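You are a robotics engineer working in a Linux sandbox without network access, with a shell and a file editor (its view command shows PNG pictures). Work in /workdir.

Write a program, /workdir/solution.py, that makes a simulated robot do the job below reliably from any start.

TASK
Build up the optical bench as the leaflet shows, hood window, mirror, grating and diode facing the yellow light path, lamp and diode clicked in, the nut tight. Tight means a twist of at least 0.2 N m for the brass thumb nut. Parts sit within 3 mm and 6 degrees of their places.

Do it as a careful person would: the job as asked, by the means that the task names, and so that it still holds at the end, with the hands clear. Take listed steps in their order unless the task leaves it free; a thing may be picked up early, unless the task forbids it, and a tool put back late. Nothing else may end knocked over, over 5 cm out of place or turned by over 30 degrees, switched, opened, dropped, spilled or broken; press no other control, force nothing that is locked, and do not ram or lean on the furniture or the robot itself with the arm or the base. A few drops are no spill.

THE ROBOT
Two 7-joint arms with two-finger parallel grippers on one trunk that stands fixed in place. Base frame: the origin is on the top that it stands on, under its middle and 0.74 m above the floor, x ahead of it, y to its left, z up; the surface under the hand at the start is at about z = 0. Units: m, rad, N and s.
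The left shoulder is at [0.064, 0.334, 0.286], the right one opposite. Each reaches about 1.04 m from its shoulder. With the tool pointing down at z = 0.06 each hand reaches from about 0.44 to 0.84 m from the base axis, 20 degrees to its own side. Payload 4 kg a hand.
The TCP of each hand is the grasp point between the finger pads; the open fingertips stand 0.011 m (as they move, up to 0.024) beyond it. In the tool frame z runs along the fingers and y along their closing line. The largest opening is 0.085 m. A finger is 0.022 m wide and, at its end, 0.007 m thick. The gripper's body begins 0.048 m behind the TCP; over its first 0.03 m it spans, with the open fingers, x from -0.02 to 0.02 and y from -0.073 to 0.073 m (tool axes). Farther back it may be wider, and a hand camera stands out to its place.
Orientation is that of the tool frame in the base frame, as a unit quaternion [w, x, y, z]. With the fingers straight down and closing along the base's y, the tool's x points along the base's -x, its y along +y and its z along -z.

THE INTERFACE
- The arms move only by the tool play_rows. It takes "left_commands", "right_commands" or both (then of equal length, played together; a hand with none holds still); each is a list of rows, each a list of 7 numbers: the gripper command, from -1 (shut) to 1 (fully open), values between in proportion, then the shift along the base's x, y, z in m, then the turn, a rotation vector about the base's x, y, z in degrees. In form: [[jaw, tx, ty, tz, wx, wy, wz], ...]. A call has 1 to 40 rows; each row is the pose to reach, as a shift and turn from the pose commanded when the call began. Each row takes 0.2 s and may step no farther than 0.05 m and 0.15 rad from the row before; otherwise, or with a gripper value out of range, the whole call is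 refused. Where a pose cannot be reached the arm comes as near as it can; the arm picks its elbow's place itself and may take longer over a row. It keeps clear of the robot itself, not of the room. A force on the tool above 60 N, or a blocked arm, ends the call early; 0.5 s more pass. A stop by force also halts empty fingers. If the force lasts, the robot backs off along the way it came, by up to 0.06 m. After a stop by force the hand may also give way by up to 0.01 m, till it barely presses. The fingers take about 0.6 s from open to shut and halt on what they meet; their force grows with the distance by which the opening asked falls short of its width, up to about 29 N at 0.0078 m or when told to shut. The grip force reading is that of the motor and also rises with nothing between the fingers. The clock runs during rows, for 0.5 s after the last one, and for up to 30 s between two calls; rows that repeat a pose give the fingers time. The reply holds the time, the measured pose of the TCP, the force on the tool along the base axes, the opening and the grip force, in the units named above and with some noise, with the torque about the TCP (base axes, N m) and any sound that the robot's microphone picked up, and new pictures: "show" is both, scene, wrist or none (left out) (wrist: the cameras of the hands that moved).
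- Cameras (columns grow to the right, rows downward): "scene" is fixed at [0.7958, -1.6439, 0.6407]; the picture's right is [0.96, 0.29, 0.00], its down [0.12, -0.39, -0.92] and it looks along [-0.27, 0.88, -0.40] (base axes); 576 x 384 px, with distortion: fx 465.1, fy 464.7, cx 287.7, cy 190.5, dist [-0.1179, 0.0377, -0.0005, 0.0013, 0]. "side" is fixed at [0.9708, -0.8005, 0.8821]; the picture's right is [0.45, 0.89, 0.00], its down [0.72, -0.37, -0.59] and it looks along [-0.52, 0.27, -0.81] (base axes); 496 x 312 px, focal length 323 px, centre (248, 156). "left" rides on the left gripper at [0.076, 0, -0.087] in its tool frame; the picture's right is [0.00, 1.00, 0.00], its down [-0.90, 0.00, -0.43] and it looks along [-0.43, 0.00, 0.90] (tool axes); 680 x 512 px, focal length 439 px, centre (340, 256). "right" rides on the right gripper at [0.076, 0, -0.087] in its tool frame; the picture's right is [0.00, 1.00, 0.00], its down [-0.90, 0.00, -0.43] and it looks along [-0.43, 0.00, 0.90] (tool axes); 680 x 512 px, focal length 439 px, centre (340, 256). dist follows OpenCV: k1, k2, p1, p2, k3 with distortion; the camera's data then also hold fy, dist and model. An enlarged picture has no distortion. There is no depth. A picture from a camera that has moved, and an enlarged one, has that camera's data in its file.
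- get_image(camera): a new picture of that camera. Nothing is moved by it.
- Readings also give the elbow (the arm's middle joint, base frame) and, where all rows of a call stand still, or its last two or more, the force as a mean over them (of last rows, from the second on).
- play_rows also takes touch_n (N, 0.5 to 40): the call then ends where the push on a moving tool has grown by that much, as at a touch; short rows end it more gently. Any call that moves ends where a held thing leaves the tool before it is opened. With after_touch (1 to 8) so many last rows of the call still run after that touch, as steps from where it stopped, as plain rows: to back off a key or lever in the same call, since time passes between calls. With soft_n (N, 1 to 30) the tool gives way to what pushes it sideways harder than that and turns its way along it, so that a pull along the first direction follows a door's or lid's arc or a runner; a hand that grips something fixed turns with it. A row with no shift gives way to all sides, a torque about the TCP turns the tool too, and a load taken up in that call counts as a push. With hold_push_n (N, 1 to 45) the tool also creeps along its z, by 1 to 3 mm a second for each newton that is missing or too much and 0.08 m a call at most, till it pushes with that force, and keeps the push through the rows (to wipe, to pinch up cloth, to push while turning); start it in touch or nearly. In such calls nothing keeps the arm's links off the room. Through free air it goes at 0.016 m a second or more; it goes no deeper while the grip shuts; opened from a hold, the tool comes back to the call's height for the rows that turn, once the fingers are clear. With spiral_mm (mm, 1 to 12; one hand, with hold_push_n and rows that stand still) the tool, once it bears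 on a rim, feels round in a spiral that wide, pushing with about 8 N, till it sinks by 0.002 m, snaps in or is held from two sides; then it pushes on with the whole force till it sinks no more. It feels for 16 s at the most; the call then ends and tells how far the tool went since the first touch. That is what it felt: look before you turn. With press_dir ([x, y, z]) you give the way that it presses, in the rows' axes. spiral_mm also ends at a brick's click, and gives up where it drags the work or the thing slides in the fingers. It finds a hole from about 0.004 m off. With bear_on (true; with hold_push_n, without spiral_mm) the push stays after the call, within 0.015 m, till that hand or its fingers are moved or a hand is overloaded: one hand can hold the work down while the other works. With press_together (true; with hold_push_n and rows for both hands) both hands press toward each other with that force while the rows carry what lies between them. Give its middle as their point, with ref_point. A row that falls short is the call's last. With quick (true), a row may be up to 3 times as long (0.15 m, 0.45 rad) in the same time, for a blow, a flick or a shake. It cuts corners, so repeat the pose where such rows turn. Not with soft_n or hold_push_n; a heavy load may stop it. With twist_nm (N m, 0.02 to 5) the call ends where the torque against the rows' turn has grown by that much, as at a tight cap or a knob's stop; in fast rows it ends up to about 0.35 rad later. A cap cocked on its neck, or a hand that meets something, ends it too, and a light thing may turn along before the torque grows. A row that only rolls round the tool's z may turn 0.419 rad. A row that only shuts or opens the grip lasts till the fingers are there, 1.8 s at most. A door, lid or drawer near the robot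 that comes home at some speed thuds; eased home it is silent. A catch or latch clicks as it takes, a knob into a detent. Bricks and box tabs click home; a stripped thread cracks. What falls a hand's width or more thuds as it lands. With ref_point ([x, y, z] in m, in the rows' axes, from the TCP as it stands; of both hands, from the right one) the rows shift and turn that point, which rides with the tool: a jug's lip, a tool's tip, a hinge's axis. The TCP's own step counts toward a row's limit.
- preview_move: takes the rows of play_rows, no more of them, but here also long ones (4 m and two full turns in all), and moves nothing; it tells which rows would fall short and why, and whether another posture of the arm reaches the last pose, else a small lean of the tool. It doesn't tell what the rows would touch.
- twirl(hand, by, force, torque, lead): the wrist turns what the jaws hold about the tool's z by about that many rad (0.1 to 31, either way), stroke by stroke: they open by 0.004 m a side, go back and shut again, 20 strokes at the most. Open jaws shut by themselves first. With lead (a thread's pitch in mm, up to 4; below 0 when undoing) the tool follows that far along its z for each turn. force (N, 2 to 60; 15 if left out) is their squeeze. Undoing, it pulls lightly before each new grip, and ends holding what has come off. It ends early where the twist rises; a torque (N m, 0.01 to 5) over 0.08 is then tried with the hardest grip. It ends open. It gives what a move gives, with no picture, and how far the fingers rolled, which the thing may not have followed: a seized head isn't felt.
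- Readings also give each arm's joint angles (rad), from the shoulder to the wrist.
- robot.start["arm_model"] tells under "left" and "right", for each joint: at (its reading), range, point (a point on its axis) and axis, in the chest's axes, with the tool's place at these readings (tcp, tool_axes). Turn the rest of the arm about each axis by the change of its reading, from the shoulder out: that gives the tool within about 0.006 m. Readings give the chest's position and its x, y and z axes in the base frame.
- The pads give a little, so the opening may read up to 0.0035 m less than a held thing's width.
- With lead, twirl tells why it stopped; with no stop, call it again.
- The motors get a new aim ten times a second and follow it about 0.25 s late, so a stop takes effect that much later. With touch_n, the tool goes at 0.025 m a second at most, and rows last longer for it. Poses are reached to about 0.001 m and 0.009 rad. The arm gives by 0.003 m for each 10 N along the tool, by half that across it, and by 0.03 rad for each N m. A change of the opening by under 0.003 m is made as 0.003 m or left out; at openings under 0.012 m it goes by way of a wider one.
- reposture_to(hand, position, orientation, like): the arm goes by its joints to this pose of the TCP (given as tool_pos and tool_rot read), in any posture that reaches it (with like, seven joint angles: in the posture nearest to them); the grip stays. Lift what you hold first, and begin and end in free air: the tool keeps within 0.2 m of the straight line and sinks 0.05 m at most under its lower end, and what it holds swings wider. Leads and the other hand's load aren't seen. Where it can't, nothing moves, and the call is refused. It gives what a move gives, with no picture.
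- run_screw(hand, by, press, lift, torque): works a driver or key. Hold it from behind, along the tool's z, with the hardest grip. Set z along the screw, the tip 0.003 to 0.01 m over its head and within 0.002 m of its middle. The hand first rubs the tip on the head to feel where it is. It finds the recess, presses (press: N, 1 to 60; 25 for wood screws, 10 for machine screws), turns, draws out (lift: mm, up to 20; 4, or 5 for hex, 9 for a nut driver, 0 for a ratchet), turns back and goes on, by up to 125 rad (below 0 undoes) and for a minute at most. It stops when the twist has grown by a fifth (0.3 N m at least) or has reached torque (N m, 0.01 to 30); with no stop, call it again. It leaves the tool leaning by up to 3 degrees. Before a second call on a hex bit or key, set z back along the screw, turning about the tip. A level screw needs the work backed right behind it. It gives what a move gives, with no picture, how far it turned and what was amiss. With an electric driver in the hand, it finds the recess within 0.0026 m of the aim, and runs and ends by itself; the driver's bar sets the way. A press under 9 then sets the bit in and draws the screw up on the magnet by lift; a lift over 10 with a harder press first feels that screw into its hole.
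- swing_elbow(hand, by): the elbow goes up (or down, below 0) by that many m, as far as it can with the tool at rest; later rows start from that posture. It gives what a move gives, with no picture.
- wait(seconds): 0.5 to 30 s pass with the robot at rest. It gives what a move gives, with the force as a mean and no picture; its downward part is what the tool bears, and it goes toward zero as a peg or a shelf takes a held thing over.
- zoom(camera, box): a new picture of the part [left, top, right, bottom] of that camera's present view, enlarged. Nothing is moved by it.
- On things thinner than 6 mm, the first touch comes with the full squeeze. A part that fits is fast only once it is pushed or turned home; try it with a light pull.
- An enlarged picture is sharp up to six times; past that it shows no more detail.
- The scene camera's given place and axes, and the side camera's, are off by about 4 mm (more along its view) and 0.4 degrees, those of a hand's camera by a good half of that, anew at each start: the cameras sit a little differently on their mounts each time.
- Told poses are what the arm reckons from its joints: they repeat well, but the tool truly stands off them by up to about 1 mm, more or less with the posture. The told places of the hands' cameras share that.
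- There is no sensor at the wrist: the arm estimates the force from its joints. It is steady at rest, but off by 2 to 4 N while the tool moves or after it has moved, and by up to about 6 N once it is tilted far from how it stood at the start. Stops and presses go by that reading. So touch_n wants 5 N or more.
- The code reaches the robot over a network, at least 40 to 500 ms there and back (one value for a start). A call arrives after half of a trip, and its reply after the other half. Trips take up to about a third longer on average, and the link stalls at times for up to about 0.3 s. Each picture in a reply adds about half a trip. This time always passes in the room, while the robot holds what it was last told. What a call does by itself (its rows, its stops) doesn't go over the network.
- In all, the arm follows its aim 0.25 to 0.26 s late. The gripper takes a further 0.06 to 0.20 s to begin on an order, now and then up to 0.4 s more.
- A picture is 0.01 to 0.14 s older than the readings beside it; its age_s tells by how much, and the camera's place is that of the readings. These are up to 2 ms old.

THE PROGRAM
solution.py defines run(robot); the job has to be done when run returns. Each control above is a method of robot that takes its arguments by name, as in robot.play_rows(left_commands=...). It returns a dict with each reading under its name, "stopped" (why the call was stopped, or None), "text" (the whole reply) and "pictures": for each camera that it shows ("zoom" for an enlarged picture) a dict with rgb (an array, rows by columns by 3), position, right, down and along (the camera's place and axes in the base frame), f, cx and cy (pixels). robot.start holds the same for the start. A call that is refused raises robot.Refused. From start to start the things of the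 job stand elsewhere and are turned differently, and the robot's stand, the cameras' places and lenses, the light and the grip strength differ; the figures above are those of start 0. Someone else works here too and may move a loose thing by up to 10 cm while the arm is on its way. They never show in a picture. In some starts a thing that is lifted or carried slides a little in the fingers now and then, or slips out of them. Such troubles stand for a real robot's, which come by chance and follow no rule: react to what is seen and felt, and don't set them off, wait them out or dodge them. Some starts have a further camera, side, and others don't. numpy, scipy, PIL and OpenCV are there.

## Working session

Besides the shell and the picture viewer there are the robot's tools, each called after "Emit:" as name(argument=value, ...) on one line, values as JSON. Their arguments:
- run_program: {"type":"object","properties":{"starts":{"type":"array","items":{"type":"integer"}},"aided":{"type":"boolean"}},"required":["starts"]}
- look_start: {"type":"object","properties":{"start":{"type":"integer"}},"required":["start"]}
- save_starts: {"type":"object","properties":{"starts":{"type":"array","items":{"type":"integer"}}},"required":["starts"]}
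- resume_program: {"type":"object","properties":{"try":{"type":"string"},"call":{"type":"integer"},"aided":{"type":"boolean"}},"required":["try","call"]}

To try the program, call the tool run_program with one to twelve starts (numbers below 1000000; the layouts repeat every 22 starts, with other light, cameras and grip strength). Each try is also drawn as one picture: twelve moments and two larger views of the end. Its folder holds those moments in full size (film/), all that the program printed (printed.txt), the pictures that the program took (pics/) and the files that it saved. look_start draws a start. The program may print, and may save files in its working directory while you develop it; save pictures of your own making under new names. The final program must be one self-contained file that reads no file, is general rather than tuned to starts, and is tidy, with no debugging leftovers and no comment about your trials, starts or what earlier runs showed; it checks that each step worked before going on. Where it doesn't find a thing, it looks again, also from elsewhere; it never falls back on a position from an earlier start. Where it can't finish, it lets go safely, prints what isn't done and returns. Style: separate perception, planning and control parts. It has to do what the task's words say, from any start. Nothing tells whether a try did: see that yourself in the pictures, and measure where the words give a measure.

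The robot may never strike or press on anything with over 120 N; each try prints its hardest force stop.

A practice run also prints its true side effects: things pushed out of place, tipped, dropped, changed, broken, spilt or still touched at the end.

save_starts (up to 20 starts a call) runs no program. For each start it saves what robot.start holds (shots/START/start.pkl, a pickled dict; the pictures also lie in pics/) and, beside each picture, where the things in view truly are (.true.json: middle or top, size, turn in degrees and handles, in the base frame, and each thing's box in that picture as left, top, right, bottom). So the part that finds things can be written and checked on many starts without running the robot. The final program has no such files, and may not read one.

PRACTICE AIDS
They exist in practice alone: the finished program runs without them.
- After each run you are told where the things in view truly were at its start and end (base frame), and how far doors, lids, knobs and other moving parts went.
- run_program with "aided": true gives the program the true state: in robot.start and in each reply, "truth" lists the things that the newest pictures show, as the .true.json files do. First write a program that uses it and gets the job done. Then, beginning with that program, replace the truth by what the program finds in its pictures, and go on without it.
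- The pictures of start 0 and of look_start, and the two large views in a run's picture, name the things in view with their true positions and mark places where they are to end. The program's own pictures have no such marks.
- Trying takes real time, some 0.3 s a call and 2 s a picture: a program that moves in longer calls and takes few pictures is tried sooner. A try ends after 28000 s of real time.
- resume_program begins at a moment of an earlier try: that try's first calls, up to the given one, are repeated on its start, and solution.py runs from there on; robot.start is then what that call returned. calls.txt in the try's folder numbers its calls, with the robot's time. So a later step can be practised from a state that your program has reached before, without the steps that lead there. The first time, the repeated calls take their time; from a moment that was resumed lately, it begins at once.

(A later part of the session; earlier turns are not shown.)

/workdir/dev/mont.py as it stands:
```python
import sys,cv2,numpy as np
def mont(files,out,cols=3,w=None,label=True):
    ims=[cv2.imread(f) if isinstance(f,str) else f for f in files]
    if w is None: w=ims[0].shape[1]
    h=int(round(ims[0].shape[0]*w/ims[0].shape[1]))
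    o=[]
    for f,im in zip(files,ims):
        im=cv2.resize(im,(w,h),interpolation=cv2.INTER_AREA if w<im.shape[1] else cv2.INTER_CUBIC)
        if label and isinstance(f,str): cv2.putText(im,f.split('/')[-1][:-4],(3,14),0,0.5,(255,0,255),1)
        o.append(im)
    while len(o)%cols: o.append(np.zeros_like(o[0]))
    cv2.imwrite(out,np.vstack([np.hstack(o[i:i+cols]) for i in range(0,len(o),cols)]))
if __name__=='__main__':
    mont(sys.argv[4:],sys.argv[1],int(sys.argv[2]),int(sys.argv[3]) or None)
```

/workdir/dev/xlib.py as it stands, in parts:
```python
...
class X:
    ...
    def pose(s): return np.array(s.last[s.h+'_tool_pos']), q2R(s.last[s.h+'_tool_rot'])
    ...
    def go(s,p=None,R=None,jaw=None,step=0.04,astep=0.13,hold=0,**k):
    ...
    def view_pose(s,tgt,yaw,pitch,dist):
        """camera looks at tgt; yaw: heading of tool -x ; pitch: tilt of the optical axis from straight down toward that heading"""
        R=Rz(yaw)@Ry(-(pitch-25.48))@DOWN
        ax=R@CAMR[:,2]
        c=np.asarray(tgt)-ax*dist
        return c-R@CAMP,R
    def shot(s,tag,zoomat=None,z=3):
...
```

View /tmp/a.png

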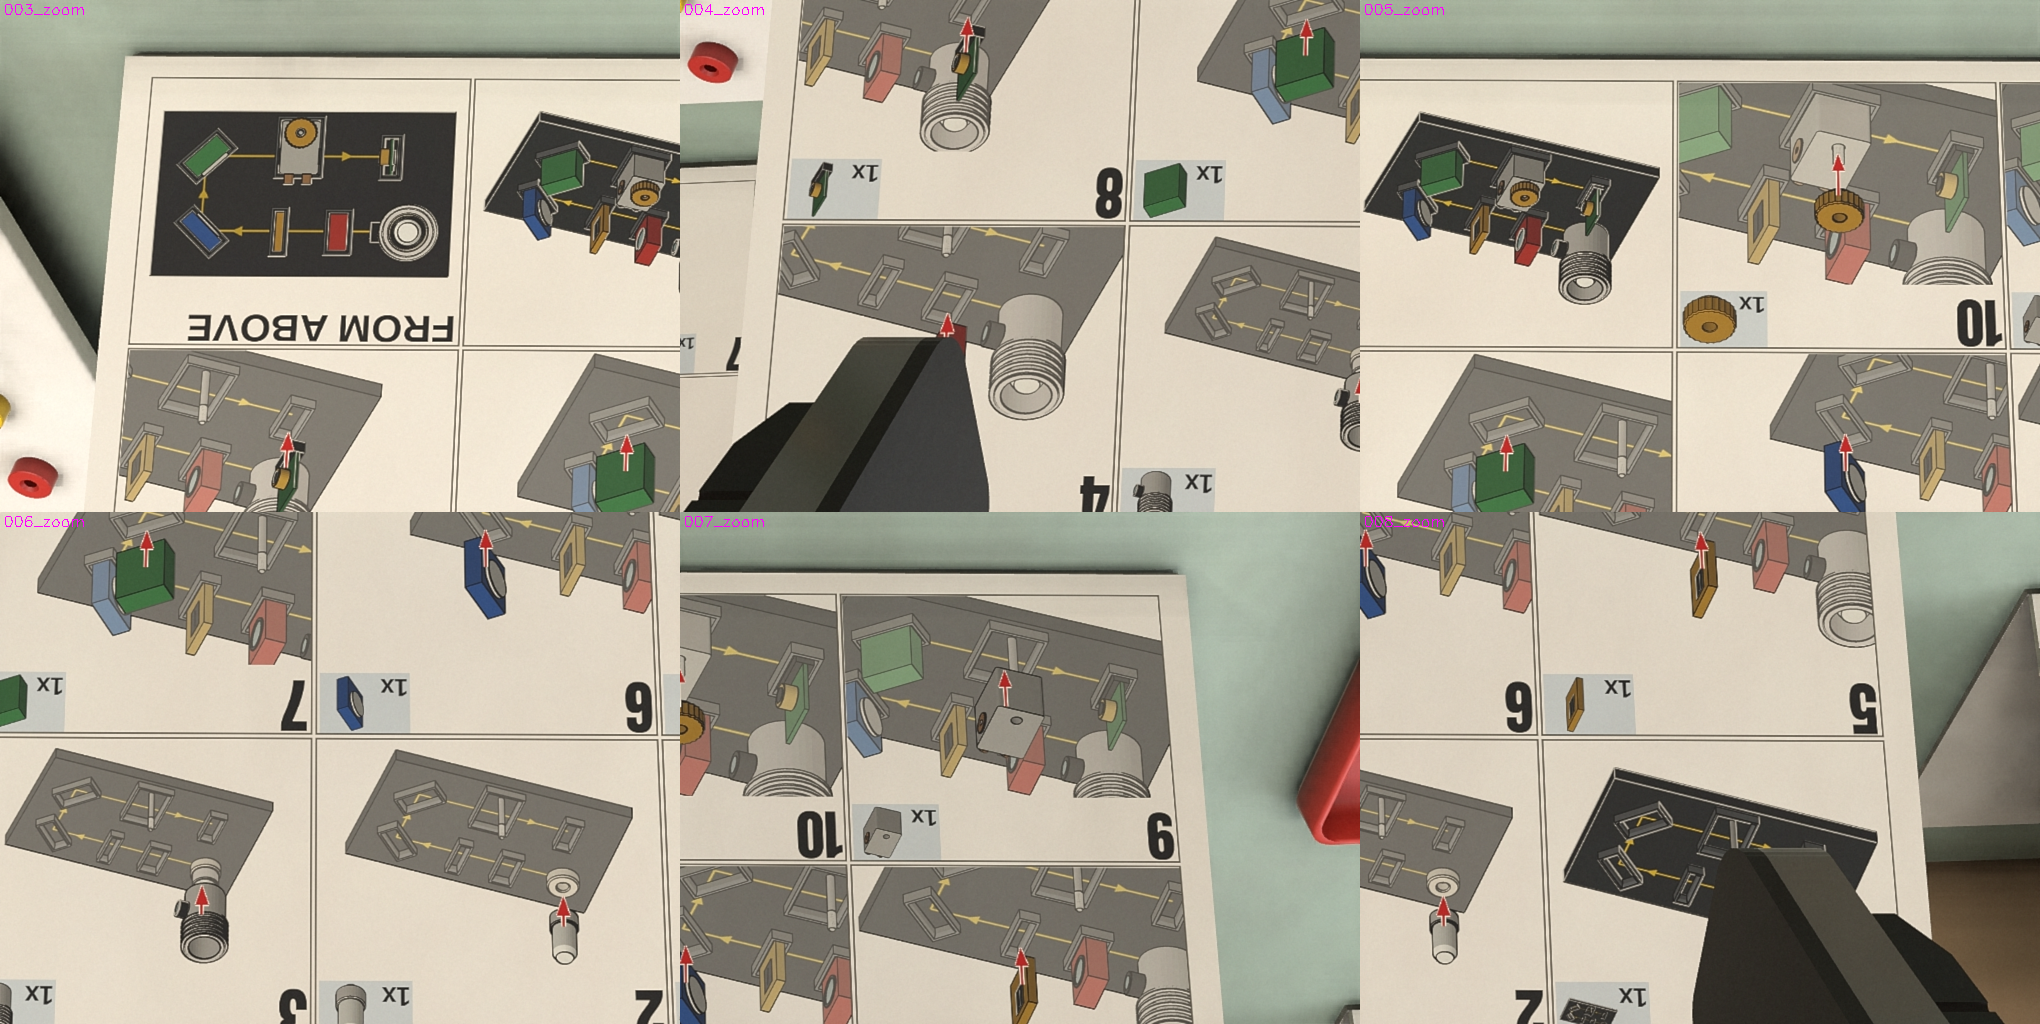

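```bash
cd /workdir; python3 dev/mont.py /tmp/a.png 3 0 runs/004_start3/x00[2-7]*.png
```

```text
(no output)
```

View /tmp/a.png

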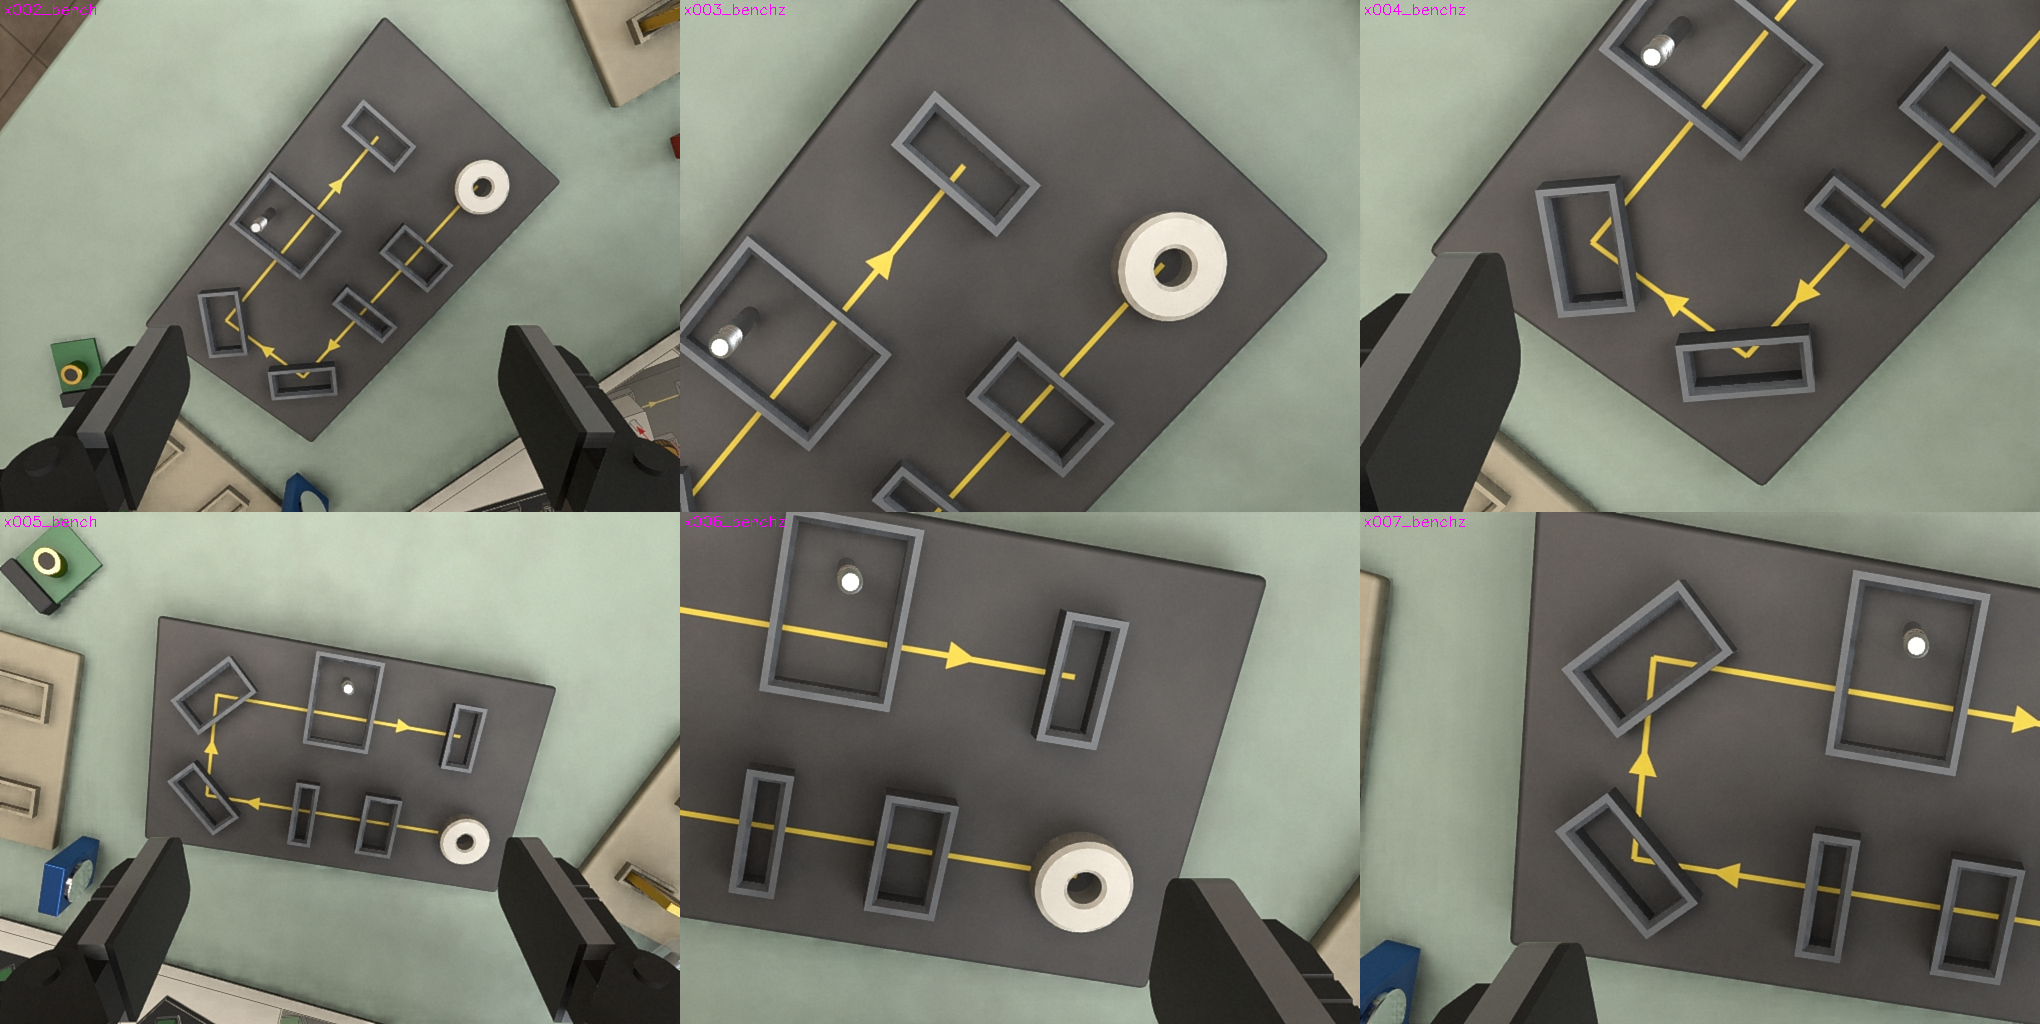

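```bash
cd /workdir; cat > dev/x2.py <<'E'
def run(robot):
    x=X(robot,'right')
    T=x.truth
    s=int(os.getcwd().split('start')[-1])
    want={3:['optical bench','lamp hood','deuterium lamp','brass slit plate','red lens holder','blue mirror holder','diode board','green grating holder','flow cell','brass thumb nut'],
          1:['optical bench','lamp hood','deuterium lamp','blue mirror holder','diode board','green grating holder','flow cell','brass thumb nut'],
          4:['optical bench','lamp hood','green grating holder','flow cell','diode board']}[s]
    for n in want:
        c=np.array(T[n]['centre'])
        for yw,pi in ((-15,50),(55,15),(55,55),(125,50)):
            d=0.24 if n!='optical bench' else 0.3
            if n=='lamp hood': d=0.27
            p,R=x.view_pose(c,yw,pi,d)
            if p[2]<0.11: p[2]=0.11
            if (yw,pi)==(-15,50):
                p0,R0=x.pose(); x.go([p0[0],p0[1],0.2]); x.go([p[0],p[1],0.2],R)
            x.go(p,R,hold=1)
            x.shot(n.split()[-2] if n not in('flow cell',) else 'cell',c,{'optical bench':1.3,'lamp hood':3.3}.get(n,4.5))
E
cat dev/xlib.py dev/x2.py > solution.py
```

```text
(no output)
```

Emit:
run_program(starts=[3,1,4], aided=true)

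```text
start 3: the program ran to its end; ended at 111 s after 100 calls; force stops 0; side effects: none; picture: runs/005_start3/film.png
truly, at the start (base frame, m): optical bench middle [0.455, -0.546, 0.031], turned -40.0 degrees; red lens holder middle [0.385, -0.337, 0.02], turned 27.0 degrees; brass slit plate middle [0.321, -0.373, 0.028], turned 31.0 degrees; blue mirror holder middle [0.636, -0.571, 0.02], turned 133.0 degrees; green grating holder middle [0.639, -0.713, 0.028], turned -133.0 degrees; flow cell middle [0.689, -0.678, 0.025], turned -47.0 degrees; lamp hood middle [0.292, -0.27, 0.041], turned -51.0 degrees; diode board middle [0.537, -0.724, 0.006], turned -172.0 degrees; deuterium lamp middle [0.339, -0.309, 0.016], turned 38.0 degrees; brass thumb nut middle [0.786, -0.688, 0.008], turned -153.0 degrees; lamp caddy middle [0.27, -0.351, 0.009], turned -59.0 degrees; scrap tray middle [0.395, -0.143, 0.011], turned -45.0 degrees; pump leaflet middle [0.422, 0.21, 0.133], turned -45.0 degrees; optics leaflet middle [0.652, -0.35, 0.133], turned -49.0 degrees
truly, at the end (base frame, m): optical bench middle [0.455, -0.546, 0.031], turned -40.0 degrees; red lens holder middle [0.385, -0.337, 0.02], turned 27.0 degrees; brass slit plate middle [0.321, -0.373, 0.028], turned 31.0 degrees; blue mirror holder middle [0.636, -0.571, 0.02], turned 133.0 degrees; green grating holder middle [0.639, -0.713, 0.028], turned -133.0 degrees; flow cell middle [0.689, -0.678, 0.025], turned -47.0 degrees; lamp hood middle [0.292, -0.27, 0.041], turned -51.0 degrees; diode board middle [0.537, -0.724, 0.006], turned -172.0 degrees; deuterium lamp middle [0.339, -0.309, 0.016], turned 38.0 degrees; brass thumb nut middle [0.786, -0.688, 0.008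], turned -153.0 degrees; mirror caddy middle [0.658, -0.696, 0.009], turned -47.0 degrees; optics leaflet middle [0.652, -0.35, 0.133], turned -49.0 degrees; manifold lid middle [0.847, -0.581, 0.028], turned -135.0 degrees; scrap tray middle [0.395, -0.143, 0.011], turned -45.0 degrees; pump leaflet middle [0.422, 0.21, 0.133], turned -45.0 degrees; tube rack middle [0.921, -0.776, 0.038], turned -45.0 degrees
  0.1797] None clock: 103.0
left_tool_pos: [0.4539, -0.0747, 0.3503]
left_tool_rot: [0.0, 0.001, 1.0, 0.0]
left_contact_force: [-0.1, -0.6, 0.2]
left_ft_torque: [0.04, -0.07, 0.02]
left_grip_width: 0.085
left_finger_force: 0.0
left_joint angles: [0.798, 0.644, 0.002, 0.808, -0.002, 1.689, 2.346]
left_elbow: [0.240
GO [ 0.7341 -0.7424  0.1316] -> [ 0.6064 -0.5925  0.1797] None clock: 104.1
left_tool_pos: [0.4539, -0.0747, 0.3503]
left_tool_rot: [0.0, 0.001, 1.0, 0.0]
left_contact_force: [-0.2, -0.7, 0.2]
left_ft_torque: [0.06, -0.07, 0.02]
left_grip_width: 0.085
left_finger_force: 0.2
left_joint angles: [0.798, 0.644, 0.002, 0.808, -0.002, 1.689, 2.346]
left_elbow: [0.240
GO [ 0.7101 -0.6677  0.2   ] -> [ 0.6064 -0.5904  0.2   ] None clock: 106.6
left_tool_pos: [0.4538, -0.0747, 0.3503]
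left_tool_rot: [0.0, 0.001, 1.0, 0.0]
left_contact_force: [-0.2, -0.7, 0.2]
left_ft_torque: [0.05, -0.07, 0.02]
left_grip_width: 0.085
left_finger_force: 0.1
left_joint angles: [0.798, 0.644, 0.002, 0.808, -0.002, 1.689, 2.346]
left_elbow: [0.240
GO [ 0.7101 -0.6677  0.1146] -> [ 0.6068 -0.5913  0.1993] None clock: 107.5
left_tool_pos: [0.4539, -0.0747, 0.3503]
left_tool_rot: [0.0, 0.001, 1.0, 0.0]
left_contact_force: [-0.2, -0.7, 0.1]
left_ft_torque: [0.05, -0.07, 0.02]
left_grip_width: 0.085
left_finger_force: 0.2
left_joint angles: [0.798, 0.644, 0.002, 0.808, -0.002, 1.689, 2.346]
left_elbow: [0.240
GO [ 0.7841 -0.6907  0.1404] -> [ 0.6093 -0.5908  0.1998] None clock: 108.7
left_tool_pos: [0.4539, -0.0747, 0.3503]
left_tool_rot: [0.0, 0.001, 1.0, 0.0]
left_contact_force: [-0.2, -0.7, 0.2]
left_ft_torque: [0.05, -0.07, 0.03]
left_grip_width: 0.085
left_finger_force: 0.0
left_joint angles: [0.798, 0.644, 0.002, 0.808, -0.002, 1.689, 2.346]
left_elbow: [0.240
GO [ 0.7357 -0.7598  0.11  ] -> [ 0.6099 -0.5898  0.1985] None clock: 109.8
left_tool_pos: [0.4539, -0.0747, 0.3503]
left_tool_rot: [0.0, 0.001, 1.0, 0.0]
left_contact_force: [-0.2, -0.6, 0.1]
left_ft_torque: [0.04, -0.07, 0.03]
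left_grip_width: 0.085
left_finger_force: 0.0
left_joint angles: [0.798, 0.644, 0.002, 0.808, -0.002, 1.689, 2.346]
left_elbow: [0.240
GO [ 0.8311 -0.7524  0.1146] -> [ 0.6099 -0.5899  0.1987] None clock: 111.0
left_tool_pos: [0.4538, -0.0747, 0.3503]
left_tool_rot: [0.0, 0.001, 1.0, 0.0]
left_contact_force: [-0.2, -0.8, 0.1]
left_ft_torque: [0.06, -0.07, 0.02]
left_grip_width: 0.085
left_finger_force: 0.0
left_joint angles: [0.798, 0.644, 0.002, 0.808, -0.002, 1.689, 2.346]
left_elbow: [0.240

start 1: the program ran to its end; ended at 105 s after 80 calls; force stops 0; side effects: none; picture: runs/005_start1/film.png
truly, at the start (base frame, m): optical bench middle [0.454, -0.655, 0.031], turned -49.0 degrees; red lens holder middle [0.273, -0.363, 0.02], turned 96.0 degrees; brass slit plate middle [0.421, -0.428, 0.028], turned 45.0 degrees; blue mirror holder middle [0.591, -0.715, 0.008], turned 150.0 degrees; green grating holder middle [0.7, -0.636, 0.02], turned -165.0 degrees; flow cell middle [0.756, -0.869, 0.017], turned 136.0 degrees; lamp hood middle [0.317, -0.254, 0.021], turned -152.0 degrees; diode board middle [0.68, -0.713, 0.016], turned -121.0 degrees; deuterium lamp middle [0.424, -0.359, 0.012], turned -162.0 degrees; brass thumb nut middle [0.69, -0.796, 0.016], turned -136.0 degrees; lamp caddy middle [0.366, -0.419, 0.009], turned -45.0 degrees; pump leaflet middle [0.493, 0.139, 0.133], turned -45.0 degrees; steel head block middle [0.231, 0.064, 0.023], turned -45.0 degrees; wash housing middle [0.267, 0.1, 0.015], turned -45.0 degrees; clamp bar middle [0.197, 0.03, 0.013], turned -45.0 degrees; scrap tray middle [0.465, -0.214, 0.011], turned -45.0 degrees
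truly, at the end (base frame, m): optical bench middle [0.454, -0.655, 0.031], turned -49.0 degrees; red lens holder middle [0.273, -0.363, 0.02], turned 96.0 degrees; brass slit plate middle [0.421, -0.428, 0.028], turned 45.0 degrees; blue mirror holder middle [0.591, -0.715, 0.008], turned 150.0 degrees; green grating holder middle [0.7, -0.636, 0.02], turned -165.0 degrees; flow cell middle [0.756, -0.869, 0.017], turned 136.0 degrees; lamp hood middle [0.317, -0.254, 0.021], turned -152.0 degrees; diode board middle [0.68, -0.713, 0.016], turned -121.0 degrees; deuterium lamp middle [0.424, -0.359, 0.012], turned -162.0 degrees; brass thumb nut middle [0.69, -0.796, 0.016], turned -136.0 degrees; optics leaflet middle [0.743, -0.395, 0.133], turned -55.0 degrees; lamp caddy middle [0.366, -0.419, 0.009], turned -45.0 degrees; pump leaflet middle [0.493, 0.139, 0.133], turned -45.0 degrees; scrap tray middle [0.465, -0.214, 0.011], turned -45.0 degrees; mirror caddy middle [0.713, -0.741, 0.009], turned -31.0 degrees; steel head block middle [0.231, 0.064, 0.023], turned -45.0 degrees
  0.1995] None clock: 92.8
left_tool_pos: [0.3744, -0.0393, 0.3427]
left_tool_rot: [0.0, 0.0, 1.0, 0.0]
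left_contact_force: [0.3, 0.3, 1.2]
left_ft_torque: [-0.02, 0.06, -0.08]
left_grip_width: 0.0852
left_finger_force: 0.0
left_joint angles: [0.876, 0.419, 0.023, 1.21, -0.009, 1.513, 2.285]
left_elbow: [0.1728, 0
GO [ 0.8011 -0.9334  0.1236] -> [ 0.5182 -0.5036  0.1989] None clock: 94.7
left_tool_pos: [0.3744, -0.0393, 0.3427]
left_tool_rot: [0.0, 0.0, 1.0, 0.0]
left_contact_force: [0.3, 0.2, 1.0]
left_ft_torque: [0.02, 0.04, -0.09]
left_grip_width: 0.0852
left_finger_force: 0.1
left_joint angles: [0.876, 0.419, 0.023, 1.21, -0.009, 1.513, 2.285]
left_elbow: [0.1728, 0.
GO [ 0.6141 -0.7757  0.2   ] -> [ 0.5189 -0.5035  0.2003] None clock: 97.7
left_tool_pos: [0.3744, -0.0393, 0.3427]
left_tool_rot: [0.0, 0.0, 1.0, 0.0]
left_contact_force: [0.3, 0.1, 1.3]
left_ft_torque: [0.02, 0.04, -0.09]
left_grip_width: 0.0852
left_finger_force: 0.1
left_joint angles: [0.876, 0.419, 0.023, 1.21, -0.009, 1.513, 2.285]
left_elbow: [0.1728, 0.
GO [ 0.6141 -0.7757  0.1226] -> [ 0.5196 -0.5041  0.2002] None clock: 98.8
left_tool_pos: [0.3744, -0.0393, 0.3427]
left_tool_rot: [0.0, 0.0, 1.0, 0.0]
left_contact_force: [0.4, 0.3, 1.2]
left_ft_torque: [0.0, 0.05, -0.09]
left_grip_width: 0.0852
left_finger_force: 0.1
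left_joint angles: [0.876, 0.417, 0.023, 1.21, -0.009, 1.513, 2.285]
left_elbow: [0.1728, 0.2
GO [ 0.6881 -0.7987  0.1484] -> [ 0.5213 -0.5052  0.2008] None clock: 100.7
left_tool_pos: [0.3744, -0.0393, 0.3427]
left_tool_rot: [0.0, 0.0, 1.0, 0.0]
left_contact_force: [0.4, 0.2, 1.2]
left_ft_torque: [0.02, 0.05, -0.09]
left_grip_width: 0.0852
left_finger_force: 0.0
left_joint angles: [0.876, 0.417, 0.023, 1.21, -0.009, 1.513, 2.285]
left_elbow: [0.1728, 0
GO [ 0.6397 -0.8678  0.1154] -> [ 0.5209 -0.5058  0.2002] None clock: 102.7
left_tool_pos: [0.3743, -0.0393, 0.3427]
left_tool_rot: [0.0, 0.0, 1.0, 0.0]
left_contact_force: [0.2, 0.2, 1.2]
left_ft_torque: [0.02, 0.03, -0.09]
left_grip_width: 0.0852
left_finger_force: 0.2
left_joint angles: [0.876, 0.417, 0.023, 1.21, -0.009, 1.513, 2.285]
left_elbow: [0.1728, 0
GO [ 0.7351 -0.8604  0.1226] -> [ 0.5227 -0.506   0.2002] None clock: 104.5
left_tool_pos: [0.3744, -0.0393, 0.3427]
left_tool_rot: [0.0, 0.0, 1.0, 0.0]
left_contact_force: [0.3, 0.2, 1.2]
left_ft_torque: [0.03, 0.04, -0.09]
left_grip_width: 0.0852
left_finger_force: 0.0
left_joint angles: [0.876, 0.419, 0.023, 1.21, -0.009, 1.513, 2.285]
left_elbow: [0.1728, 0

start 4: the program ran to its end; ended at 44 s after 50 calls; force stops 0; side effects: none; picture: runs/005_start4/film.png
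truly, at the start (base frame, m): optical bench middle [0.437, -0.55, 0.031], turned 43.0 degrees; red lens holder middle [0.323, -0.413, 0.028], turned 61.0 degrees; brass slit plate middle [0.338, -0.385, 0.028], turned 55.0 degrees; blue mirror holder middle [0.74, -0.738, 0.02], turned 99.0 degrees; green grating holder middle [0.523, -0.684, 0.028], turned 133.0 degrees; flow cell middle [0.626, -0.7, 0.025], turned -36.0 degrees; lamp hood middle [0.342, -0.223, 0.033], turned 59.0 degrees; diode board middle [0.667, -0.737, 0.014], turned -93.0 degrees; deuterium lamp middle [0.205, -0.364, 0.021], turned -18.0 degrees; brass thumb nut middle [0.631, -0.565, 0.008], turned -149.0 degrees; mirror caddy middle [0.599, -0.723, 0.009], turned -36.0 degrees; scrap tray middle [0.399, -0.139, 0.011], turned -43.0 degrees; pump leaflet middle [0.422, 0.21, 0.133], turned -45.0 degrees; lamp caddy middle [0.283, -0.385, 0.009], turned -35.0 degrees; optics leaflet middle [0.655, -0.326, 0.133], turned -46.0 degrees; steel head block middle [0.16, 0.134, 0.023], turned -45.0 degrees
truly, at the end (base frame, m): optical bench middle [0.437, -0.55, 0.031], turned 43.0 degrees; red lens holder middle [0.323, -0.413, 0.028], turned 61.0 degrees; brass slit plate middle [0.338, -0.385, 0.028], turned 55.0 degrees; blue mirror holder middle [0.74, -0.738, 0.02], turned 99.0 degrees; green grating holder middle [0.523, -0.684, 0.028], turned 133.0 degrees; flow cell middle [0.626, -0.7, 0.025], turned -36.0 degrees; lamp hood middle [0.342, -0.223, 0.033], turned 59.0 degrees; diode board middle [0.667, -0.737, 0.014], turned -93.0 degrees; deuterium lamp middle [0.205, -0.364, 0.021], turned -18.0 degrees; brass thumb nut middle [0.631, -0.565, 0.008], turned -149.0 degrees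; mirror caddy middle [0.599, -0.723, 0.009], turned -36.0 degrees; optics leaflet middle [0.655, -0.326, 0.133], turned -46.0 degrees; lamp caddy middle [0.283, -0.385, 0.009], turned -35.0 degrees; scrap tray middle [0.399, -0.139, 0.011], turned -43.0 degrees; pump leaflet middle [0.422, 0.21, 0.133], turned -45.0 degrees; manifold lid middle [0.847, -0.581, 0.028], turned -135.0 degrees
  0.196 ] None clock: 37.7
left_tool_pos: [0.3688, -0.0731, 0.3437]
left_tool_rot: [0.0, 0.0, 1.0, 0.0]
left_contact_force: [0.1, 0.4, 0.9]
left_ft_torque: [-0.01, -0.01, 0.09]
left_grip_width: 0.0852
left_finger_force: 0.0
left_joint angles: [0.949, 0.476, 0.063, 1.114, -0.03, 1.553, 2.248]
left_elbow: [0.1769, 0
GO [ 0.6711 -0.7644  0.1316] -> [ 0.467  -0.5412  0.1958] None clock: 38.6
left_tool_pos: [0.3688, -0.0731, 0.3437]
left_tool_rot: [0.0, 0.0, 1.0, 0.0]
left_contact_force: [0.1, 0.3, 0.9]
left_ft_torque: [0.01, 0.02, 0.09]
left_grip_width: 0.0852
left_finger_force: 0.0
left_joint angles: [0.949, 0.476, 0.063, 1.114, -0.03, 1.553, 2.248]
left_elbow: [0.1769, 0.1
GO [ 0.5911 -0.7167  0.2   ] -> [ 0.4698 -0.5433  0.2006] None clock: 40.3
left_tool_pos: [0.3688, -0.0731, 0.3437]
left_tool_rot: [0.0, 0.0, 1.0, 0.0]
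left_contact_force: [0.1, 0.3, 0.9]
left_ft_torque: [0.0, 0.0, 0.09]
left_grip_width: 0.0852
left_finger_force: 0.1
left_joint angles: [0.949, 0.476, 0.063, 1.114, -0.03, 1.553, 2.248]
left_elbow: [0.1769, 0.176
GO [ 0.5911 -0.7167  0.1206] -> [ 0.4727 -0.5449  0.2004] None clock: 41.1
left_tool_pos: [0.3688, -0.0731, 0.3437]
left_tool_rot: [0.0, 0.0, 1.0, 0.0]
left_contact_force: [0.1, 0.4, 0.9]
left_ft_torque: [-0.01, 0.0, 0.08]
left_grip_width: 0.0852
left_finger_force: 0.2
left_joint angles: [0.949, 0.476, 0.063, 1.114, -0.03, 1.553, 2.248]
left_elbow: [0.1769, 0.1
GO [ 0.6651 -0.7397  0.1464] -> [ 0.4757 -0.5471  0.2002] None clock: 42.1
left_tool_pos: [0.3688, -0.0731, 0.3437]
left_tool_rot: [0.0, 0.0, 1.0, 0.0]
left_contact_force: [0.1, 0.4, 0.9]
left_ft_torque: [-0.01, 0.01, 0.08]
left_grip_width: 0.0852
left_finger_force: 0.0
left_joint angles: [0.949, 0.476, 0.063, 1.114, -0.03, 1.553, 2.248]
left_elbow: [0.1769, 0.
GO [ 0.6167 -0.8088  0.1134] -> [ 0.4767 -0.5477  0.2001] None clock: 43.0
left_tool_pos: [0.3688, -0.0731, 0.3437]
left_tool_rot: [0.0, 0.0, 1.0, 0.0]
left_contact_force: [0.1, 0.3, 0.9]
left_ft_torque: [0.0, 0.01, 0.08]
left_grip_width: 0.0852
left_finger_force: 0.0
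left_joint angles: [0.949, 0.476, 0.063, 1.114, -0.03, 1.553, 2.248]
left_elbow: [0.1769, 0.17
GO [ 0.7121 -0.8014  0.1206] -> [ 0.4787 -0.5477  0.2005] None clock: 43.9
left_tool_pos: [0.3688, -0.0731, 0.3437]
left_tool_rot: [0.0, 0.0, 1.0, 0.0]
left_contact_force: [0.1, 0.3, 0.9]
left_ft_torque: [0.01, 0.0, 0.08]
left_grip_width: 0.0852
left_finger_force: 0.1
left_joint angles: [0.949, 0.476, 0.063, 1.114, -0.03, 1.553, 2.248]
left_elbow: [0.1769, 0.17
```

```bash
cd /workdir; for s in 3 1 4; do grep -a '^GO' runs/005_start$s/printed.txt | head -3 | cut -c1-150; python3 - <<E
import json,glob
for f in sorted(glob.glob('runs/005_start$s/x*.json'))[:22]:
    d=json.load(open(f)); print(f[-20:],[round(a,3) for a in d['p']],d['q'])
E
done
```

```text
GO [ 0.1939 -0.2437  0.2   ] -> [ 0.2896 -0.3598  0.2004] None clock: 17.7
GO [ 0.1939 -0.2437  0.1669] -> [ 0.2887 -0.3591  0.2002] None clock: 19.1
GO [ 0.2277 -0.3619  0.1576] -> [ 0.2428 -0.3409  0.1687] None clock: 24.4
t3/x001_optical.json [0.335, -0.513, 0.176] [-0.361, 0.04, 0.445, 2.45, -0.709, 0.363, -1.972]
t3/x002_optical.json [0.444, -0.562, 0.221] [-0.182, 0.44, 0.349, 1.62, 0.042, 1.126, -1.696]
t3/x003_optical.json [0.376, -0.657, 0.166] [-1.005, 0.651, 0.164, 1.56, -0.565, 1.283, -0.766]
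t3/x004_optical.json [0.527, -0.648, 0.176] [-0.66, 1.08, 0.024, 0.571, -0.143, 1.895, -0.302]
tart3/x005_lamp.json [0.289, -0.359, 0.2] [-1.145, -0.229, -0.382, 2.531, -0.712, 0.789, -1.44]
tart3/x006_lamp.json [0.286, -0.279, 0.203] [-1.71, -0.265, -1.791, 2.152, -0.134, 1.052, -2.189]
tart3/x007_lamp.json [0.243, -0.341, 0.169] [-2.089, 0.51, -1.878, 2.531, 0.286, 0.656, -2.19]
tart3/x008_lamp.json [0.35, -0.353, 0.167] [-1.159, 0.958, -1.466, 1.934, 0.567, 1.29, -1.492]
/x009_deuterium.json [0.293, -0.311, 0.2] [-2.304, 0.387, -2.192, 2.527, 0.077, 0.515, -2.499]
/x010_deuterium.json [0.337, -0.312, 0.148] [-2.152, -0.475, -2.005, 2.145, -0.339, 0.902, -1.831]
/x011_deuterium.json [0.292, -0.377, 0.117] [-3.058, -0.768, -1.625, 2.499, -1.037, 1.41, 0.03]
/x012_deuterium.json [0.384, -0.373, 0.123] [-2.834, -0.876, -1.95, 1.855, -0.806, 1.52, 0.257]
tart3/x013_slit.json [0.283, -0.359, 0.202] [-2.21, -0.604, -0.827, 2.534, -0.864, 1.34, -0.918]
tart3/x014_slit.json [0.319, -0.376, 0.16] [-2.171, -0.956, -1.328, 2.185, -0.775, 1.29, -0.983]
tart3/x015_slit.json [0.281, -0.431, 0.134] [-3.058, -0.771, -1.538, 2.368, -0.946, 1.428, -0.049]
tart3/x016_slit.json [0.366, -0.437, 0.135] [-2.986, -0.869, -1.934, 1.815, -0.744, 1.536, 0.379]
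tart3/x017_lens.json [0.319, -0.332, 0.201] [-1.628, -0.592, -0.848, 2.529, -0.967, 0.967, -1.724]
tart3/x018_lens.json [0.383, -0.34, 0.152] [-2.211, -0.723, -1.766, 2.009, -0.6, 1.098, -1.466]
tart3/x019_lens.json [0.335, -0.408, 0.121] [-3.06, -1.03, -1.499, 2.346, -1.117, 1.752, 0.023]
tart3/x020_lens.json [0.431, -0.401, 0.126] [-2.859, -1.086, -1.754, 1.663, -0.953, 1.775, 0.326]
rt3/x021_mirror.json [0.56, -0.55, 0.126] [-2.847, -1.141, -1.585, 1.874, -1.588, 1.328, -1.773]
rt3/x022_mirror.json [0.629, -0.571, 0.151] [-3.063, -1.26, -1.569, 0.972, -1.178, 1.689, -1.339]
GO [ 0.5255 -0.7571  0.1762] -> [ 0.4724 -0.7587  0.1713] None clock: 14.9
GO [ 0.4724 -0.7587  0.2   ] -> [ 0.4713 -0.7581  0.1809] None clock: 16.8
GO [ 0.2189 -0.2277  0.2   ] -> [ 0.2917 -0.3812  0.1945] None clock: 21.7
t1/x001_optical.json [0.334, -0.622, 0.175] [-1.0, 0.225, 0.056, 2.211, -0.693, 0.494, -1.77]
t1/x002_optical.json [0.444, -0.671, 0.222] [-0.565, 0.548, 0.087, 1.408, 0.15, 1.187, -1.597]
t1/x003_optical.json [0.375, -0.766, 0.165] [-1.257, 0.862, -0.147, 1.129, -0.33, 1.433, -0.941]
t1/x004_optical.json [0.472, -0.759, 0.171] [-0.946, 1.25, -0.283, 0.243, 0.016, 2.044, -0.576]
tart1/x005_lamp.json [0.292, -0.381, 0.195] [-1.923, -0.328, -0.862, 2.529, -0.866, 0.96, -1.182]
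tart1/x006_lamp.json [0.311, -0.263, 0.182] [-1.768, -0.812, -1.408, 2.112, -0.644, 1.304, -1.524]
tart1/x007_lamp.json [0.271, -0.323, 0.152] [-2.168, -0.168, -1.513, 2.529, -0.714, 0.778, -0.967]
tart1/x008_lamp.json [0.375, -0.337, 0.146] [-2.852, -0.637, -2.218, 1.908, -0.639, 1.346, -0.012]
/x009_deuterium.json [0.348, -0.339, 0.172] [-1.539, -0.354, -1.272, 2.531, -0.897, 0.415, -2.412]
/x010_deuterium.json [0.422, -0.362, 0.145] [-2.464, -0.613, -2.114, 1.913, -0.414, 0.984, -1.658]
/x011_deuterium.json [0.376, -0.428, 0.112] [-3.058, -0.963, -1.681, 2.217, -1.201, 1.627, -0.171]
/x012_deuterium.json [0.469, -0.423, 0.118] [-2.967, -1.059, -1.913, 1.508, -0.927, 1.73, 0.204]
rt1/x013_mirror.json [0.477, -0.471, 0.2] [-3.063, -1.101, -1.574, 1.447, -1.114, 2.049, -0.021]
rt1/x014_mirror.json [0.48, -0.478, 0.196] [-3.058, -1.126, -1.531, 1.452, -1.145, 2.049, -0.042]
rt1/x015_mirror.json [0.481, -0.479, 0.196] [-3.06, -1.126, -1.532, 1.447, -1.145, 2.047, -0.044]
rt1/x016_mirror.json [0.482, -0.48, 0.196] [-3.063, -1.127, -1.534, 1.443, -1.148, 2.047, -0.044]
art1/x017_diode.json [0.483, -0.482, 0.2] [-3.065, -1.122, -1.527, 1.445, -1.154, 2.049, -0.075]
art1/x018_diode.json [0.489, -0.487, 0.197] [-3.061, -1.143, -1.497, 1.431, -1.18, 2.053, -0.108]
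art1/x019_diode.json [0.49, -0.488, 0.197] [-3.065, -1.145, -1.501, 1.428, -1.183, 2.051, -0.11]
art1/x020_diode.json [0.491, -0.488, 0.196] [-3.058, -1.145, -1.496, 1.435, -1.187, 2.042, -0.11]
t1/x021_grating.json [0.497, -0.491, 0.197] [-3.06, -1.147, -1.482, 1.442, -1.216, 2.04, -0.199]
t1/x022_grating.json [0.508, -0.498, 0.195] [-3.063, -1.18, -1.445, 1.412, -1.264, 2.054, -0.25]
GO [ 0.2439 -0.1967  0.2   ] -> [ 0.3126 -0.3143  0.1998] None clock: 16.6
GO [ 0.2439 -0.1967  0.1589] -> [ 0.3126 -0.3132  0.1988] None clock: 17.4
GO [ 0.2777 -0.3149  0.1496] -> [ 0.2877 -0.3029  0.1576] None clock: 22.5
t4/x001_optical.json [0.317, -0.518, 0.176] [-0.679, 0.024, 0.19, 2.454, -0.674, 0.393, -1.943]
t4/x002_optical.json [0.427, -0.565, 0.221] [-0.412, 0.398, 0.047, 1.662, 0.178, 1.115, -1.806]
t4/x003_optical.json [0.358, -0.663, 0.166] [-1.215, 0.644, -0.119, 1.571, -0.4, 1.213, -0.871]
t4/x004_optical.json [0.509, -0.651, 0.175] [-0.747, 1.058, -0.222, 0.649, 0.049, 1.854, -0.365]
tart4/x005_lamp.json [0.313, -0.313, 0.199] [-1.19, -0.302, -0.686, 2.532, -0.826, 0.728, -1.674]
tart4/x006_lamp.json [0.336, -0.232, 0.194] [-1.817, -0.527, -1.803, 1.993, -0.394, 1.164, -1.988]
tart4/x007_lamp.json [0.288, -0.303, 0.158] [-2.276, -0.278, -1.511, 2.532, -0.888, 0.937, -0.745]
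tart4/x008_lamp.json [0.4, -0.306, 0.159] [-2.754, -0.656, -2.182, 1.834, -0.682, 1.415, -0.099]
t4/x009_grating.json [0.427, -0.501, 0.2] [-3.065, -0.941, -1.51, 1.88, -1.164, 1.81, -0.518]
t4/x010_grating.json [0.44, -0.52, 0.197] [-3.06, -1.014, -1.463, 1.805, -1.197, 1.836, -0.543]
t4/x011_grating.json [0.44, -0.521, 0.197] [-3.061, -0.93, -1.559, 1.803, -1.148, 1.731, -0.583]
t4/x012_grating.json [0.443, -0.521, 0.196] [-3.061, -0.932, -1.562, 1.799, -1.154, 1.728, -0.572]
tart4/x013_cell.json [0.448, -0.527, 0.2] [-3.058, -0.913, -1.574, 1.791, -1.154, 1.7, -0.632]
tart4/x014_cell.json [0.464, -0.541, 0.196] [-3.061, -1.028, -1.485, 1.717, -1.225, 1.789, -0.644]
tart4/x015_cell.json [0.465, -0.542, 0.196] [-3.063, -1.028, -1.489, 1.714, -1.227, 1.789, -0.646]
tart4/x016_cell.json [0.467, -0.541, 0.196] [-3.056, -1.028, -1.485, 1.712, -1.229, 1.784, -0.644]
art4/x017_diode.json [0.473, -0.545, 0.2] [-3.063, -0.998, -1.518, 1.695, -1.22, 1.754, -0.682]
art4/x018_diode.json [0.476, -0.547, 0.2] [-3.06, -1.004, -1.517, 1.681, -1.22, 1.751, -0.696]
art4/x019_diode.json [0.477, -0.548, 0.2] [-3.065, -1.002, -1.522, 1.681, -1.225, 1.749, -0.682]
art4/x020_diode.json [0.479, -0.548, 0.201] [-3.058, -1.002, -1.52, 1.679, -1.227, 1.744, -0.681]
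```

```bash
cd /workdir; python3 dev/mont.py /tmp/a.png 4 500 runs/005_start3/x00[6-8]*.png runs/005_start3/x01[0-2]*.png runs/005_start3/x01[4-6]*.png runs/005_start3/x01[8-9]*.png runs/005_start3/x02[0-2]*.png runs/005_start1/x00[78]*.png
```

```text
(no output)
```

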